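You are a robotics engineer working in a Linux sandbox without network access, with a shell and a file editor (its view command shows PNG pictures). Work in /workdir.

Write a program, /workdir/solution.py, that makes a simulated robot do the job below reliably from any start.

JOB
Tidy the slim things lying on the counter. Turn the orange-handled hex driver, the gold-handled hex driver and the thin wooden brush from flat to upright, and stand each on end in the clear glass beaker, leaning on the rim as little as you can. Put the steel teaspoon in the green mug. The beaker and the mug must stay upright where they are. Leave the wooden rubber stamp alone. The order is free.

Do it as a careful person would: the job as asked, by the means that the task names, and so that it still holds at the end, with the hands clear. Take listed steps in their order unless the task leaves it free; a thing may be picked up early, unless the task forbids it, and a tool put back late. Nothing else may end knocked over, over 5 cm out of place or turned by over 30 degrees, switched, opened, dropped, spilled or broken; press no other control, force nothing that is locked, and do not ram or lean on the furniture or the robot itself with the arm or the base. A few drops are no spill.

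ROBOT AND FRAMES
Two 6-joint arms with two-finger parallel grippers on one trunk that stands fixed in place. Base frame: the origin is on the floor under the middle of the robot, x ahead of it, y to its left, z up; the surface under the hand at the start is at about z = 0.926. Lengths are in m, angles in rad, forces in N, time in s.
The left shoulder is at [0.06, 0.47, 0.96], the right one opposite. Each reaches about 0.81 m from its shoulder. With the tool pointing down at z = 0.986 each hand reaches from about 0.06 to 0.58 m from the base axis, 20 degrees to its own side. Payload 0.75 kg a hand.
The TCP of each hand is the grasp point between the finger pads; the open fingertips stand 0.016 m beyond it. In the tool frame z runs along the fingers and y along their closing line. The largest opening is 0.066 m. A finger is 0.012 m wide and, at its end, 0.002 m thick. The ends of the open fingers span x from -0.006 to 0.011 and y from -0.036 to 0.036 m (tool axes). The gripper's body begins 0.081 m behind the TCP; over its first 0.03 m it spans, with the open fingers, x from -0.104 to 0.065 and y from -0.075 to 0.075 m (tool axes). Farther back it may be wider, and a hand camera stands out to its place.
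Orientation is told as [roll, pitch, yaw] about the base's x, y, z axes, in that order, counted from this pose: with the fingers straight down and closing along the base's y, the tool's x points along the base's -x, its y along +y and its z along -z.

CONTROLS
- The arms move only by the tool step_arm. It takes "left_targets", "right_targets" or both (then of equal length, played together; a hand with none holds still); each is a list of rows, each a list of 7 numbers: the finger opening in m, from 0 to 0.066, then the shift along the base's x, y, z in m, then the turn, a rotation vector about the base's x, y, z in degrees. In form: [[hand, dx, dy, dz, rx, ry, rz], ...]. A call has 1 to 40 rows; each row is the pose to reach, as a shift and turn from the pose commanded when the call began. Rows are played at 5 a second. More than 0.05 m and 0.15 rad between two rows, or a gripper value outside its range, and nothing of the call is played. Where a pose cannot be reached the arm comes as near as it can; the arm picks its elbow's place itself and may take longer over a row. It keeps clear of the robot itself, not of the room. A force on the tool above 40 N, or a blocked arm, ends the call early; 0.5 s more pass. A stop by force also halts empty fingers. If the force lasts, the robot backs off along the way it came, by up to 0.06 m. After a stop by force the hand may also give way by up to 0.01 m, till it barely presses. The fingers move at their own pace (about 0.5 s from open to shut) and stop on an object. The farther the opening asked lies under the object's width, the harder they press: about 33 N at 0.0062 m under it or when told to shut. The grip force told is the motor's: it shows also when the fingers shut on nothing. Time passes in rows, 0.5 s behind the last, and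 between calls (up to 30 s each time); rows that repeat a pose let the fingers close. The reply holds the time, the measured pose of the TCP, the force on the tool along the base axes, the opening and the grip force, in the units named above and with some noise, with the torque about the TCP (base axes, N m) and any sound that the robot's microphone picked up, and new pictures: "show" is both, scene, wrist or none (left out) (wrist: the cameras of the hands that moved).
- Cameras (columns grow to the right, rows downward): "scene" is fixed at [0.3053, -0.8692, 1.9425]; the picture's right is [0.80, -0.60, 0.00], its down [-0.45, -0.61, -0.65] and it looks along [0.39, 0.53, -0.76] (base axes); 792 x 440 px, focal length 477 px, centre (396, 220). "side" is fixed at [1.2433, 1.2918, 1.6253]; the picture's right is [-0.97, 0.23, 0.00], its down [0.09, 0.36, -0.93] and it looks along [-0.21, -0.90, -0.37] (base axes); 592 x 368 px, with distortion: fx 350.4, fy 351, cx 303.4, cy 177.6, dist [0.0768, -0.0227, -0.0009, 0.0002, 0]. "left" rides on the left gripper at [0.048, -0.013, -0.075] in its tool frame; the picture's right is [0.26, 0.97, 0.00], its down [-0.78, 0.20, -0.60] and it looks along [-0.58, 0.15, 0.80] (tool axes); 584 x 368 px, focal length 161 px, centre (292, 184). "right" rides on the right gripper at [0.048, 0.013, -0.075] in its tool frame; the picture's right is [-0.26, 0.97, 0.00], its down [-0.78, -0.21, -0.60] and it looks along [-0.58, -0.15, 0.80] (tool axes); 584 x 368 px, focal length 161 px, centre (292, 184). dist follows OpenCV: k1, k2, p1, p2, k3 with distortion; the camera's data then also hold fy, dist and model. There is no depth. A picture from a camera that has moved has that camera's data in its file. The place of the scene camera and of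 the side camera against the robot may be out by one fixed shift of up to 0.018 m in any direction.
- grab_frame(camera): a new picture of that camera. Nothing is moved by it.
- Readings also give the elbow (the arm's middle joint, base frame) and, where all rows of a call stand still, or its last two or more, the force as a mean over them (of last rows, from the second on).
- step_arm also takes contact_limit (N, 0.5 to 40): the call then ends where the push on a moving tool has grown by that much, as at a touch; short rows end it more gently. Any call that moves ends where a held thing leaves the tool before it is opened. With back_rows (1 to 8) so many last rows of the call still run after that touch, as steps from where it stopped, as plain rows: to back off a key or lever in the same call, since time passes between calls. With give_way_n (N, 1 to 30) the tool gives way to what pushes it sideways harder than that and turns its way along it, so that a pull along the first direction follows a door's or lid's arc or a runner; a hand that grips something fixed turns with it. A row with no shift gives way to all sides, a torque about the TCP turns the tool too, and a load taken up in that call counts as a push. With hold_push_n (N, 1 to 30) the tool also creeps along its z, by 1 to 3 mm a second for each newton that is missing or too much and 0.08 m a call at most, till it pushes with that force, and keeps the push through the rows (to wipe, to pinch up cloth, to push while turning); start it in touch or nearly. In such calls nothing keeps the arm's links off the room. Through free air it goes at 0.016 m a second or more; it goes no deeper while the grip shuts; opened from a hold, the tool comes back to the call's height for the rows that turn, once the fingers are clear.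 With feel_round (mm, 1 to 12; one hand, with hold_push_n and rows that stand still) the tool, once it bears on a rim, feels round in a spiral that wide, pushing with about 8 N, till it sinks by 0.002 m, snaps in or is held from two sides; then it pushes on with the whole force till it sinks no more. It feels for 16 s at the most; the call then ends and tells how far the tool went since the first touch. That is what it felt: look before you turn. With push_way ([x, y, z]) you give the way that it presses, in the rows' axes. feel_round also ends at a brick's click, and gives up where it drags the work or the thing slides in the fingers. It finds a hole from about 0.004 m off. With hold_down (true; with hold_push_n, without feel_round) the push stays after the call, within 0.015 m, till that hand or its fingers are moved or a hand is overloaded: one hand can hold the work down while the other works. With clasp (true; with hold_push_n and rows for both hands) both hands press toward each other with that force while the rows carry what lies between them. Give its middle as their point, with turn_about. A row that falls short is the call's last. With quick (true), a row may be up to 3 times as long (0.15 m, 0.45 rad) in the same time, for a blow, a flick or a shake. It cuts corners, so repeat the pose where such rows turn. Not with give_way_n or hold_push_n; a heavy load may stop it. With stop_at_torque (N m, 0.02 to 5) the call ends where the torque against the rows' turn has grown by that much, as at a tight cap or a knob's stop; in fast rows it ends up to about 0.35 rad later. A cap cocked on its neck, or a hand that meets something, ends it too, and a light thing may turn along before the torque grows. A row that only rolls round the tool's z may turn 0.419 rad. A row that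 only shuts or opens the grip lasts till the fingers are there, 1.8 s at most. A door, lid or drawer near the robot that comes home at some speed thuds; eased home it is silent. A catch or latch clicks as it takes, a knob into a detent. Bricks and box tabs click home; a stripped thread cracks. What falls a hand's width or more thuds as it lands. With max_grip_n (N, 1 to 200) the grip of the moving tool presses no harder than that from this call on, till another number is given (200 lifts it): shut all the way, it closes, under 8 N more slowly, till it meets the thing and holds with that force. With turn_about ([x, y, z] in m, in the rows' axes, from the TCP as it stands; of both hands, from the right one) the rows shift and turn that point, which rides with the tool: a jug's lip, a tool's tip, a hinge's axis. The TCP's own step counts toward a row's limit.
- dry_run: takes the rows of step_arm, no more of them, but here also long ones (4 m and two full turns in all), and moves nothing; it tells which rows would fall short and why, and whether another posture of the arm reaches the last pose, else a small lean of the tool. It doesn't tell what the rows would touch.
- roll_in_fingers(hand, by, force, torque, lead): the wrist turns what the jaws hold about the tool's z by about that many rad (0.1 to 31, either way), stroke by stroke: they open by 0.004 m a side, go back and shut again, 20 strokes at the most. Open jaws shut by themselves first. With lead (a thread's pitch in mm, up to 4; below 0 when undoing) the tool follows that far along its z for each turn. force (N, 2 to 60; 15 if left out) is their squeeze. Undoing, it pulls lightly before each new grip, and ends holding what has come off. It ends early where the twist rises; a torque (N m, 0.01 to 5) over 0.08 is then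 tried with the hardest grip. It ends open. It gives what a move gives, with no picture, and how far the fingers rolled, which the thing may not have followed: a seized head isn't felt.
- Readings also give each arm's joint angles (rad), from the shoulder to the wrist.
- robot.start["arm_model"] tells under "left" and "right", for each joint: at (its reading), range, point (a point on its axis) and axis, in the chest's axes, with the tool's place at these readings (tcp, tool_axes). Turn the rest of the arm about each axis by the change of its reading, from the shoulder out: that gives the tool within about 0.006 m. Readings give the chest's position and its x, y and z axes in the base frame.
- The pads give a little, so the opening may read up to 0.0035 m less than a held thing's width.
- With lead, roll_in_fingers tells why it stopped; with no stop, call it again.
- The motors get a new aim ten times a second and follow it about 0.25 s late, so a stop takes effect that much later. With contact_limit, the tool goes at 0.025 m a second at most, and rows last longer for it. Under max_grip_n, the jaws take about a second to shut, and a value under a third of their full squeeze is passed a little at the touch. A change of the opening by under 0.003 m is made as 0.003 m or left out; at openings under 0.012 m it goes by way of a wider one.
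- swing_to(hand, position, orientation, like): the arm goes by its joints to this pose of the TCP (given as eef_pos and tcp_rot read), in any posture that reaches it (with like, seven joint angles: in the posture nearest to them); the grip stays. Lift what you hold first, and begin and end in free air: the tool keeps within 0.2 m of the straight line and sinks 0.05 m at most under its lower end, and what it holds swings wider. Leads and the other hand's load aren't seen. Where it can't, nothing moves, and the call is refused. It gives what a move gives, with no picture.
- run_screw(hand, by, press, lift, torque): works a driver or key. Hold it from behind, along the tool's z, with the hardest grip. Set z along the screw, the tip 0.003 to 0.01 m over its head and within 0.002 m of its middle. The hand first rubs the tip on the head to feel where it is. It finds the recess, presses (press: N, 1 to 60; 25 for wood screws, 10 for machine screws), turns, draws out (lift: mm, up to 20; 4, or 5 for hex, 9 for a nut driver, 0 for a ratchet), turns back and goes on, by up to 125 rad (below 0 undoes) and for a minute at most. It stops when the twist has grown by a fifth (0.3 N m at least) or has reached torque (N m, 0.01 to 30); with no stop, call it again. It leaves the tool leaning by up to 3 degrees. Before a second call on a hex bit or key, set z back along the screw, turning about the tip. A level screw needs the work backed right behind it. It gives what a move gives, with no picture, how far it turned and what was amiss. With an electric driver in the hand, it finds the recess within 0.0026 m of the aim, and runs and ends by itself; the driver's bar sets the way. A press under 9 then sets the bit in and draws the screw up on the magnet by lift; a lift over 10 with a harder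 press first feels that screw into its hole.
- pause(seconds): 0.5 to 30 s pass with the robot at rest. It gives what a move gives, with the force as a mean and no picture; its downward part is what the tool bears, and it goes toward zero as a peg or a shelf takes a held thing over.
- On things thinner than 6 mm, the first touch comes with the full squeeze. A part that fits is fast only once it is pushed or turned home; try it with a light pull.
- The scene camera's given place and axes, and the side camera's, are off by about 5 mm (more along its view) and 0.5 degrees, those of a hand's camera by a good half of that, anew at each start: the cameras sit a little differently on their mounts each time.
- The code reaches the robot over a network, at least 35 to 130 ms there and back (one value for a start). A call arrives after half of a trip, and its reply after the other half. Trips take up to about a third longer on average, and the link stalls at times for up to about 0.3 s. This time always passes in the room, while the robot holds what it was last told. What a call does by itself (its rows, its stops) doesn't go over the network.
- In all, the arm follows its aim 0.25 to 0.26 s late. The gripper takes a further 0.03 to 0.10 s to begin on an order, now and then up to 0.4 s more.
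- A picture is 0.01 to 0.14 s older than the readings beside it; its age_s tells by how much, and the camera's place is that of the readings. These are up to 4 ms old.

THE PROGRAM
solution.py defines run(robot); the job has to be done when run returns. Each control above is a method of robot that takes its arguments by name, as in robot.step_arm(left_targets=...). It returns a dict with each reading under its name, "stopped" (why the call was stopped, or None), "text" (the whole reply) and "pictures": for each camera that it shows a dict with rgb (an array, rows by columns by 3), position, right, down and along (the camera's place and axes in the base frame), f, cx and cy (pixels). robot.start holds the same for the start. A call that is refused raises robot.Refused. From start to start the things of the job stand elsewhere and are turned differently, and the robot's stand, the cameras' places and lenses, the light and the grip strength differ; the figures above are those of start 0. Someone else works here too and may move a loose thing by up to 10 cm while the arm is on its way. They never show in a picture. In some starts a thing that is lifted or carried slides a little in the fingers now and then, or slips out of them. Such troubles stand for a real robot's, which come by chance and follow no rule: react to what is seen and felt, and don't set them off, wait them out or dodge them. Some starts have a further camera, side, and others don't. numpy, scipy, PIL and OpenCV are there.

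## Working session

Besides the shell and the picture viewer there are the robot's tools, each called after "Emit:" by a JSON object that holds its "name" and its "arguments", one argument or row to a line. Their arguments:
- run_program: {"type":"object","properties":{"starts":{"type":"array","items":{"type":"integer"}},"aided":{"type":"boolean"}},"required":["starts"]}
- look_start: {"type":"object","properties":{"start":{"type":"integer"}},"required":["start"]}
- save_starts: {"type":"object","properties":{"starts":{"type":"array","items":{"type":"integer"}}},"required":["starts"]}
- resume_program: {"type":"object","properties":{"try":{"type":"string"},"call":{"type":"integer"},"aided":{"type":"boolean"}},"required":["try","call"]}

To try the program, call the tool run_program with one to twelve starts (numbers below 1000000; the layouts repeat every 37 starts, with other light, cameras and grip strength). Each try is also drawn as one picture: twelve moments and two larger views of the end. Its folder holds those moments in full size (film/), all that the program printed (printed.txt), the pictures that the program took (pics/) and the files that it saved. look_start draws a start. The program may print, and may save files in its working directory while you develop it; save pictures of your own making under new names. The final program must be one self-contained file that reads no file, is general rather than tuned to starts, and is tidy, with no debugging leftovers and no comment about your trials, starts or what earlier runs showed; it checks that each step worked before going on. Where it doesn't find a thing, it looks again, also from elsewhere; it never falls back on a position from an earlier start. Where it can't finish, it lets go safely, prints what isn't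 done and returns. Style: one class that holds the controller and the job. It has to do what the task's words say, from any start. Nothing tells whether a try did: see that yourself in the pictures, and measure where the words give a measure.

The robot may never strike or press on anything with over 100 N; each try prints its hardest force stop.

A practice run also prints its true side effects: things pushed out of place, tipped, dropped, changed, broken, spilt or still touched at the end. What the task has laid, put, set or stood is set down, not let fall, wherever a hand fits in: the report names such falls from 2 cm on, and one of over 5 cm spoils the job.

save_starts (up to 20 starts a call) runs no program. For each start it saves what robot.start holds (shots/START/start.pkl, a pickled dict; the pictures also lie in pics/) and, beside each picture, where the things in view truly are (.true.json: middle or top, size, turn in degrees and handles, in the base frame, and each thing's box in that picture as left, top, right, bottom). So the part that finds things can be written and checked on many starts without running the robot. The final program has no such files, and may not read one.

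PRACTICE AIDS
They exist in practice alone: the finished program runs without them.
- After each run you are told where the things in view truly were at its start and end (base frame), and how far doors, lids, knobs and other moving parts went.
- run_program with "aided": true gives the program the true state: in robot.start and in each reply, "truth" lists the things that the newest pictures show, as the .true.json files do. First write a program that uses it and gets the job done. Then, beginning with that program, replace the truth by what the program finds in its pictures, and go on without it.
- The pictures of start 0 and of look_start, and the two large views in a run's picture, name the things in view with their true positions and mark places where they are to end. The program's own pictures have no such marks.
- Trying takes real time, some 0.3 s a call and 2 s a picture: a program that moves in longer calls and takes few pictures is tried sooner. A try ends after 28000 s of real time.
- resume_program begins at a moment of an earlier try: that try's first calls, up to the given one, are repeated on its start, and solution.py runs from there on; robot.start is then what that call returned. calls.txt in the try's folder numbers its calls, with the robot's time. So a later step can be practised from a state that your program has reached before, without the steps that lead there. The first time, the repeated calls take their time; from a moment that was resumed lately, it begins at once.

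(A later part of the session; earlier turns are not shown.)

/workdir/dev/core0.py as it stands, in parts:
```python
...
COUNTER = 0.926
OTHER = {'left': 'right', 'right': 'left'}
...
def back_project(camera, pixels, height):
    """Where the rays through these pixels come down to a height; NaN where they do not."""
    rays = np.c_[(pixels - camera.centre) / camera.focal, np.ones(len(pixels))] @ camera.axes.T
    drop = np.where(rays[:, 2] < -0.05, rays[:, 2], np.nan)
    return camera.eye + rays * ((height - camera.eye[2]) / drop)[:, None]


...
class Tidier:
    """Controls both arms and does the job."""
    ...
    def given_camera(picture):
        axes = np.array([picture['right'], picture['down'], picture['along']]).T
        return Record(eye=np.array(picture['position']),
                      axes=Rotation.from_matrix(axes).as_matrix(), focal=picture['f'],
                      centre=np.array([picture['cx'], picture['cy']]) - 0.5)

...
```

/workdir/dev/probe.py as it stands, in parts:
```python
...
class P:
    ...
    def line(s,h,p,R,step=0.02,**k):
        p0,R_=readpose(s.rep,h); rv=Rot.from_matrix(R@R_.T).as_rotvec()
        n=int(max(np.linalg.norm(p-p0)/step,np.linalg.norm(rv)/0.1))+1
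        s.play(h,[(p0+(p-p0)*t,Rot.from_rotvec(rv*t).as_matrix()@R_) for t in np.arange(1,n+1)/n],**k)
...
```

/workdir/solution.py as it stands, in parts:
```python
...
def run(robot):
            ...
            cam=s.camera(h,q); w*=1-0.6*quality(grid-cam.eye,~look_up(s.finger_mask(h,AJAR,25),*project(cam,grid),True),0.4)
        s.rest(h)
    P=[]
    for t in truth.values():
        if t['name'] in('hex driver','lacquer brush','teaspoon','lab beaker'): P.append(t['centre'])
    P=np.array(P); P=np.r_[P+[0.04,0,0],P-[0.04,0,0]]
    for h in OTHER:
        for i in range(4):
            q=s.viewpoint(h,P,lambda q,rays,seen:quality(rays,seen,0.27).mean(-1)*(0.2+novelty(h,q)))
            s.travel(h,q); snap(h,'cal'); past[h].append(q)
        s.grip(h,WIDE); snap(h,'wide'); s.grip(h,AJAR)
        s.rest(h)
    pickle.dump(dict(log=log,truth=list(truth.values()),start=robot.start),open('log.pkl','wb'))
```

View /workdir/dev/a.png

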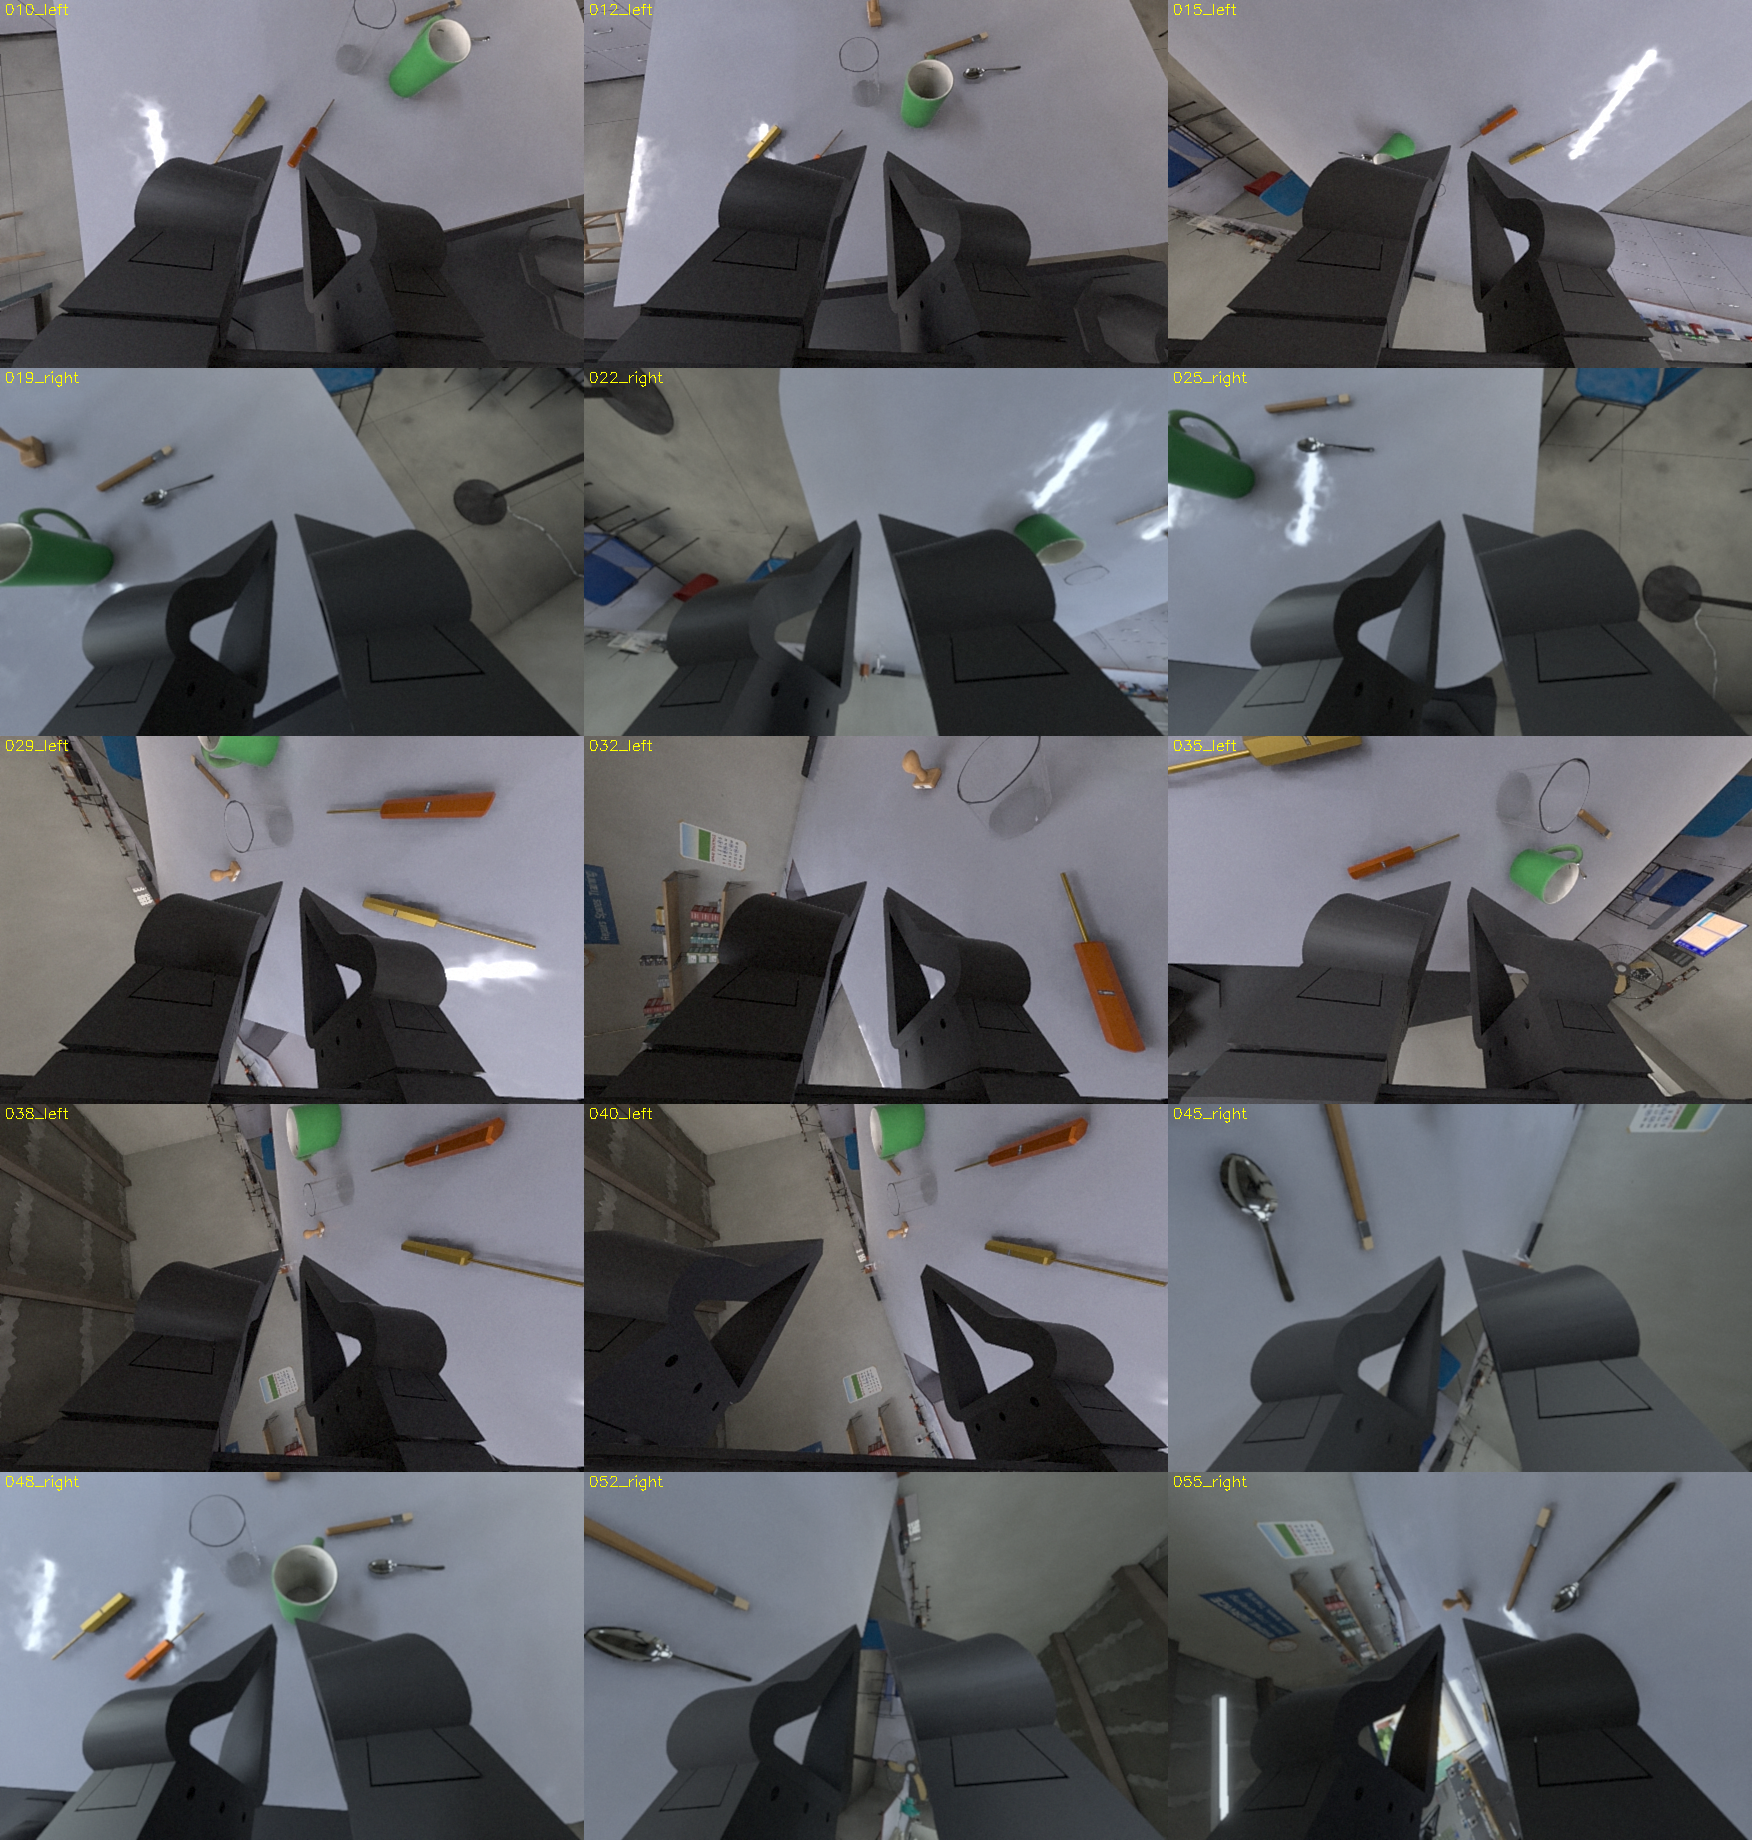

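```bash
cd /workdir; sed -i 's/quality(rays,seen,0.27)/quality(rays,seen,0.33)/' solution.py
```

```text
(no output)
```

Emit:
{"name": "run_program", "arguments": {
  "starts": [1,3,5,10,11,14,18,20,26,28,31,33],
  "aided": true
}}

```text
start 1: the program ran to its end; ended at 114 s after 44 calls; force stops 0; side effects: none; picture: runs/012_start1/film.png
truly, at the start (base frame, m): hex driver middle [0.455, 0.2, 0.934], turned 84.0 degrees; lab beaker middle [0.511, 0.083, 0.973], turned 15.0 degrees; phone stand middle [1.913, -0.278, 0.936], turned -170.0 degrees; hex driver middle [0.499, 0.301, 0.934], turned 49.0 degrees; lacquer brush middle [0.473, -0.177, 0.931], turned -167.0 degrees; teaspoon middle [0.532, -0.298, 0.933], turned -93.0 degrees; mug middle [0.487, -0.058, 0.973], turned -8.0 degrees
truly, at the end (base frame, m): hex driver middle [0.455, 0.2, 0.934], turned 84.0 degrees; lab beaker middle [0.511, 0.083, 0.973], turned 15.0 degrees; phone stand middle [1.913, -0.278, 0.936], turned -170.0 degrees; hex driver middle [0.499, 0.301, 0.934], turned 49.0 degrees; lacquer brush middle [0.473, -0.177, 0.931], turned -167.0 degrees; teaspoon middle [0.532, -0.298, 0.933], turned -93.0 degrees; mug middle [0.487, -0.058, 0.973], turned -8.0 degrees

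start 3: the program ran to its end; ended at 110 s after 44 calls; force stops 0; side effects: none; picture: runs/012_start3/film.png
truly, at the start (base frame, m): hex driver middle [0.468, 0.131, 0.934], turned 40.0 degrees; lab beaker middle [0.602, 0.019, 0.973], turned -152.0 degrees; phone stand middle [1.868, -0.408, 0.936], turned 82.0 degrees; hex driver middle [0.545, 0.375, 0.934], turned 3.0 degrees; lacquer brush middle [0.492, -0.12, 0.931], turned 177.0 degrees; teaspoon middle [0.498, -0.233, 0.933], turned 117.0 degrees; mug middle [0.478, -0.023, 0.973], turned -106.0 degrees
truly, at the end (base frame, m): hex driver middle [0.468, 0.131, 0.934], turned 40.0 degrees; lab beaker middle [0.602, 0.019, 0.973], turned -152.0 degrees; phone stand middle [1.868, -0.408, 0.936], turned 82.0 degrees; hex driver middle [0.545, 0.375, 0.934], turned 3.0 degrees; lacquer brush middle [0.492, -0.12, 0.931], turned 177.0 degrees; teaspoon middle [0.498, -0.233, 0.933], turned 117.0 degrees; mug middle [0.478, -0.023, 0.973], turned -106.0 degrees

start 5: the program ran to its end; ended at 116 s after 44 calls; force stops 0; side effects: none; picture: runs/012_start5/film.png
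truly, at the start (base frame, m): hex driver middle [0.53, 0.034, 0.934], turned 167.0 degrees; lab beaker middle [0.611, 0.013, 0.973], turned 94.0 degrees; phone stand middle [1.778, -0.445, 0.936], turned -51.0 degrees; hex driver middle [0.526, 0.3, 0.934], turned -28.0 degrees; lacquer brush middle [0.457, -0.225, 0.931], turned -179.0 degrees; teaspoon middle [0.484, -0.362, 0.933], turned 59.0 degrees; mug middle [0.622, -0.137, 0.973], turned -173.0 degrees
truly, at the end (base frame, m): hex driver middle [0.53, 0.034, 0.934], turned 167.0 degrees; lab beaker middle [0.611, 0.013, 0.973], turned 94.0 degrees; phone stand middle [1.778, -0.445, 0.936], turned -51.0 degrees; hex driver middle [0.526, 0.3, 0.934], turned -28.0 degrees; lacquer brush middle [0.457, -0.225, 0.931], turned -179.0 degrees; teaspoon middle [0.484, -0.362, 0.933], turned 59.0 degrees; mug middle [0.622, -0.137, 0.973], turned -173.0 degrees

start 10: the program ran to its end; ended at 119 s after 44 calls; force stops 0; side effects: none; picture: runs/012_start10/film.png
truly, at the start (base frame, m): hex driver middle [0.58, 0.217, 0.934], turned 105.0 degrees; lab beaker middle [0.595, 0.103, 0.973], turned 40.0 degrees; phone stand middle [1.709, -0.335, 0.936], turned 23.0 degrees; hex driver middle [0.495, 0.352, 0.934], turned -26.0 degrees; lacquer brush middle [0.575, -0.125, 0.931], turned -81.0 degrees; teaspoon middle [0.523, -0.274, 0.933], turned -157.0 degrees; mug middle [0.438, 0.011, 0.973], turned 146.0 degrees
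truly, at the end (base frame, m): hex driver middle [0.58, 0.217, 0.934], turned 105.0 degrees; lab beaker middle [0.595, 0.103, 0.973], turned 40.0 degrees; phone stand middle [1.709, -0.335, 0.936], turned 23.0 degrees; hex driver middle [0.495, 0.352, 0.934], turned -26.0 degrees; lacquer brush middle [0.575, -0.125, 0.931], turned -81.0 degrees; teaspoon middle [0.523, -0.274, 0.933], turned -157.0 degrees; mug middle [0.438, 0.011, 0.973], turned 146.0 degrees

start 11: the program ran to its end; ended at 117 s after 44 calls; force stops 0; side effects: none; picture: runs/012_start11/film.png
truly, at the start (base frame, m): hex driver middle [0.381, 0.17, 0.934], turned 90.0 degrees; lab beaker middle [0.406, 0.03, 0.973], turned 180.0 degrees; phone stand middle [1.656, -0.445, 0.936], turned 155.0 degrees; hex driver middle [0.381, 0.25, 0.934], turned 90.0 degrees; lacquer brush middle [0.502, -0.136, 0.931], turned 94.0 degrees; teaspoon middle [0.493, -0.257, 0.933], turned 12.0 degrees; mug middle [0.386, -0.09, 0.973], turned -180.0 degrees
truly, at the end (base frame, m): hex driver middle [0.381, 0.17, 0.934], turned 90.0 degrees; lab beaker middle [0.406, 0.03, 0.973], turned 180.0 degrees; phone stand middle [1.656, -0.445, 0.936], turned 155.0 degrees; hex driver middle [0.381, 0.25, 0.934], turned 90.0 degrees; lacquer brush middle [0.502, -0.136, 0.931], turned 94.0 degrees; teaspoon middle [0.493, -0.257, 0.933], turned 12.0 degrees; mug middle [0.386, -0.09, 0.973], turned -180.0 degrees

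start 14: the program ran to its end; ended at 121 s after 44 calls; force stops 0; side effects: none; picture: runs/012_start14/film.png
truly, at the start (base frame, m): hex driver middle [0.508, 0.172, 0.934], turned -86.0 degrees; lab beaker middle [0.462, 0.086, 0.973], turned 121.0 degrees; phone stand middle [1.866, -0.365, 0.936], turned -25.0 degrees; hex driver middle [0.493, 0.33, 0.934], turned 15.0 degrees; lacquer brush middle [0.517, -0.198, 0.931], turned 172.0 degrees; teaspoon middle [0.438, -0.363, 0.933], turned -73.0 degrees; mug middle [0.501, -0.073, 0.973], turned 72.0 degrees
truly, at the end (base frame, m): hex driver middle [0.508, 0.172, 0.934], turned -86.0 degrees; lab beaker middle [0.462, 0.086, 0.973], turned 121.0 degrees; phone stand middle [1.866, -0.365, 0.936], turned -25.0 degrees; hex driver middle [0.493, 0.33, 0.934], turned 15.0 degrees; lacquer brush middle [0.517, -0.198, 0.931], turned 172.0 degrees; teaspoon middle [0.438, -0.363, 0.933], turned -73.0 degrees; mug middle [0.501, -0.073, 0.973], turned 72.0 degrees

start 18: the program ran to its end; ended at 111 s after 44 calls; force stops 0; side effects: none; picture: runs/012_start18/film.png
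truly, at the start (base frame, m): hex driver middle [0.422, 0.12, 0.934], turned 90.0 degrees; lab beaker middle [0.515, 0.031, 0.973], turned 84.0 degrees; phone stand middle [1.756, -0.566, 0.936], turned -20.0 degrees; hex driver middle [0.481, 0.172, 0.934], turned 93.0 degrees; lacquer brush middle [0.415, -0.24, 0.931], turned 0.0 degrees; teaspoon middle [0.415, -0.31, 0.933], turned 0.0 degrees; mug middle [0.535, -0.072, 0.973], turned 1.0 degrees
truly, at the end (base frame, m): hex driver middle [0.422, 0.12, 0.934], turned 90.0 degrees; lab beaker middle [0.515, 0.031, 0.973], turned 84.0 degrees; phone stand middle [1.756, -0.566, 0.936], turned -20.0 degrees; hex driver middle [0.481, 0.172, 0.934], turned 93.0 degrees; lacquer brush middle [0.415, -0.24, 0.931], turned 0.0 degrees; teaspoon middle [0.415, -0.31, 0.933], turned 0.0 degrees; mug middle [0.535, -0.072, 0.973], turned 1.0 degrees

start 20: the program ran to its end; ended at 120 s after 44 calls; force stops 0; side effects: none; picture: runs/012_start20/film.png
truly, at the start (base frame, m): hex driver middle [0.555, 0.293, 0.934], turned 85.0 degrees; lab beaker middle [0.467, 0.014, 0.973], turned -5.0 degrees; phone stand middle [1.816, -0.426, 0.936], turned -80.0 degrees; hex driver middle [0.493, 0.121, 0.934], turned 87.0 degrees; lacquer brush middle [0.643, -0.125, 0.931], turned 95.0 degrees; teaspoon middle [0.564, -0.362, 0.933], turned -42.0 degrees; mug middle [0.451, -0.105, 0.973], turned -150.0 degrees
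truly, at the end (base frame, m): hex driver middle [0.555, 0.293, 0.934], turned 85.0 degrees; lab beaker middle [0.467, 0.014, 0.973], turned -5.0 degrees; phone stand middle [1.816, -0.426, 0.936], turned -80.0 degrees; hex driver middle [0.493, 0.121, 0.934], turned 87.0 degrees; lacquer brush middle [0.643, -0.125, 0.931], turned 95.0 degrees; teaspoon middle [0.564, -0.362, 0.933], turned -42.0 degrees; mug middle [0.451, -0.105, 0.973], turned -150.0 degrees

start 26: the program ran to its end; ended at 125 s after 45 calls; force stops 0; side effects: none; picture: runs/012_start26/film.png
truly, at the start (base frame, m): hex driver middle [0.652, 0.042, 0.934], turned 132.0 degrees; lab beaker middle [0.49, -0.146, 0.973], turned 89.0 degrees; phone stand middle [1.966, -0.423, 0.936], turned -87.0 degrees; hex driver middle [0.617, 0.212, 0.934], turned -90.0 degrees; lacquer brush middle [0.635, -0.291, 0.931], turned -28.0 degrees; teaspoon middle [0.536, -0.436, 0.933], turned 18.0 degrees; mug middle [0.676, -0.173, 0.973], turned -2.0 degrees
truly, at the end (base frame, m): hex driver middle [0.652, 0.042, 0.934], turned 132.0 degrees; lab beaker middle [0.49, -0.146, 0.973], turned 89.0 degrees; phone stand middle [1.966, -0.423, 0.936], turned -87.0 degrees; hex driver middle [0.617, 0.212, 0.934], turned -90.0 degrees; lacquer brush middle [0.635, -0.291, 0.931], turned -28.0 degrees; teaspoon middle [0.536, -0.436, 0.933], turned 18.0 degrees; mug middle [0.676, -0.173, 0.973], turned -2.0 degrees

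start 28: the program ran to its end; ended at 123 s after 44 calls; force stops 0; side effects: none; picture: runs/012_start28/film.png
truly, at the start (base frame, m): hex driver middle [0.554, 0.113, 0.934], turned 97.0 degrees; lab beaker middle [0.542, 0.024, 0.973], turned -83.0 degrees; phone stand middle [1.889, -0.307, 0.936], turned -172.0 degrees; hex driver middle [0.431, 0.25, 0.934], turned 90.0 degrees; lacquer brush middle [0.424, -0.19, 0.931], turned 0.0 degrees; teaspoon middle [0.424, -0.26, 0.933], turned 0.0 degrees; mug middle [0.598, -0.158, 0.973], turned -59.0 degrees
truly, at the end (base frame, m): hex driver middle [0.554, 0.113, 0.934], turned 97.0 degrees; lab beaker middle [0.542, 0.024, 0.973], turned -83.0 degrees; phone stand middle [1.889, -0.307, 0.936], turned -172.0 degrees; hex driver middle [0.431, 0.25, 0.934], turned 90.0 degrees; lacquer brush middle [0.424, -0.19, 0.931], turned 0.0 degrees; teaspoon middle [0.424, -0.26, 0.933], turned 0.0 degrees; mug middle [0.598, -0.158, 0.973], turned -59.0 degrees

start 31: the program ran to its end; ended at 134 s after 45 calls; force stops 0; side effects: none; picture: runs/012_start31/film.png
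truly, at the start (base frame, m): hex driver middle [0.583, -0.294, 0.934], turned -89.0 degrees; lab beaker middle [0.686, -0.397, 0.973], turned 81.0 degrees; phone stand middle [1.969, -0.661, 0.936], turned 91.0 degrees; hex driver middle [0.698, -0.201, 0.934], turned 54.0 degrees; lacquer brush middle [0.526, -0.57, 0.931], turned 7.0 degrees; teaspoon middle [0.485, -0.677, 0.933], turned 59.0 degrees; mug middle [0.536, -0.406, 0.973], turned 44.0 degrees
truly, at the end (base frame, m): hex driver middle [0.583, -0.294, 0.934], turned -89.0 degrees; lab beaker middle [0.686, -0.397, 0.973], turned 81.0 degrees; phone stand middle [1.969, -0.661, 0.936], turned 91.0 degrees; hex driver middle [0.698, -0.201, 0.934], turned 54.0 degrees; lacquer brush middle [0.526, -0.57, 0.931], turned 7.0 degrees; teaspoon middle [0.485, -0.677, 0.933], turned 59.0 degrees; mug middle [0.536, -0.406, 0.973], turned 44.0 degrees

start 33: the program ran to its end; ended at 125 s after 45 calls; force stops 0; side effects: none; picture: runs/012_start33/film.png
truly, at the start (base frame, m): hex driver middle [0.414, 0.082, 0.934], turned 58.0 degrees; lab beaker middle [0.505, -0.062, 0.973], turned 13.0 degrees; phone stand middle [1.981, -0.574, 0.936], turned 96.0 degrees; hex driver middle [0.588, 0.143, 0.934], turned -127.0 degrees; lacquer brush middle [0.465, -0.289, 0.931], turned -7.0 degrees; mug middle [0.463, -0.206, 0.973], turned -5.0 degrees
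truly, at the end (base frame, m): hex driver middle [0.414, 0.082, 0.934], turned 58.0 degrees; lab beaker middle [0.505, -0.062, 0.973], turned 13.0 degrees; phone stand middle [1.981, -0.574, 0.936], turned 96.0 degrees; hex driver middle [0.588, 0.143, 0.934], turned -127.0 degrees; lacquer brush middle [0.465, -0.289, 0.931], turned -7.0 degrees; teaspoon middle [0.489, -0.49, 0.933], turned -152.0 degrees; mug middle [0.463, -0.206, 0.973], turned -5.0 degrees
```

```bash
cd /workdir; cat > dev/col.py <<'E'
import sys,pickle,glob; sys.path.insert(0,'/workdir/dev')
from core0 import *
import matplotlib
E
python3 -c "import matplotlib" 2>&1; cat > dev/col.py <<'E'
import sys,pickle,glob; sys.path.insert(0,'/workdir/dev')
from core0 import *
tiles=[]
for f in sorted(glob.glob('runs/01[12]_*/log.pkl')):
    D=pickle.load(open(f,'rb'))
    for hand in OTHER:
        H=np.zeros((150,150))
        for l in D['log']:
            if l['hand']!=hand: continue
            cam=Tidier.given_camera(l['pic']); im=cv2.GaussianBlur(l['pic']['rgb'].astype(np.float32),(0,0),0.6)
            px=np.stack(np.meshgrid(np.arange(584),np.arange(368)),-1).reshape(-1,2)
            P=back_project(cam,px,COUNTER); ok=(P[:,0]>0.36)&(P[:,0]<0.85)&(P[:,1]<0.45)&(P[:,1]>-0.6)
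            v=im.reshape(-1,3)[ok]; L=v.sum(1); lo,hi=np.percentile(L,[60,90]); g=np.median(v[(L>=lo)&(L<=hi)],0)
            r,gr,b=(v/g).T; warm=(r-b)/(r+b+0.1); hue=(r-gr)/np.maximum(r-b,0.03); k=warm>0.12
            H+=np.histogram2d(warm[k],hue[k],150,[[0,1],[-0.1,1.1]])[0]
        t=np.uint8(np.clip(np.log1p(H[::-1])*45,0,255)); t=cv2.applyColorMap(t,cv2.COLORMAP_INFERNO); t=cv2.resize(t,(240,240))
        for h in (0.2,0.4,0.6,0.8): cv2.line(t,(int((h+0.1)/1.2*240),0),(int((h+0.1)/1.2*240),240),(90,90,0),1)
        for w in (0.25,0.5,0.75): cv2.line(t,(0,int(240-w*240)),(240,int(240-w*240)),(90,90,0),1)
        cv2.putText(t,f[9:-8]+hand[0],(2,12),0,0.4,(255,255,255)); tiles.append(t)
cv2.imwrite('dev/a.png',np.vstack([np.hstack(tiles[i:i+6]) for i in range(0,30,6)]))
E
python3 dev/col.py
```

```text
Traceback (most recent call last):
  File "<string>", line 1, in <module>
    import matplotlib
ModuleNotFoundError: No module named 'matplotlib'
```

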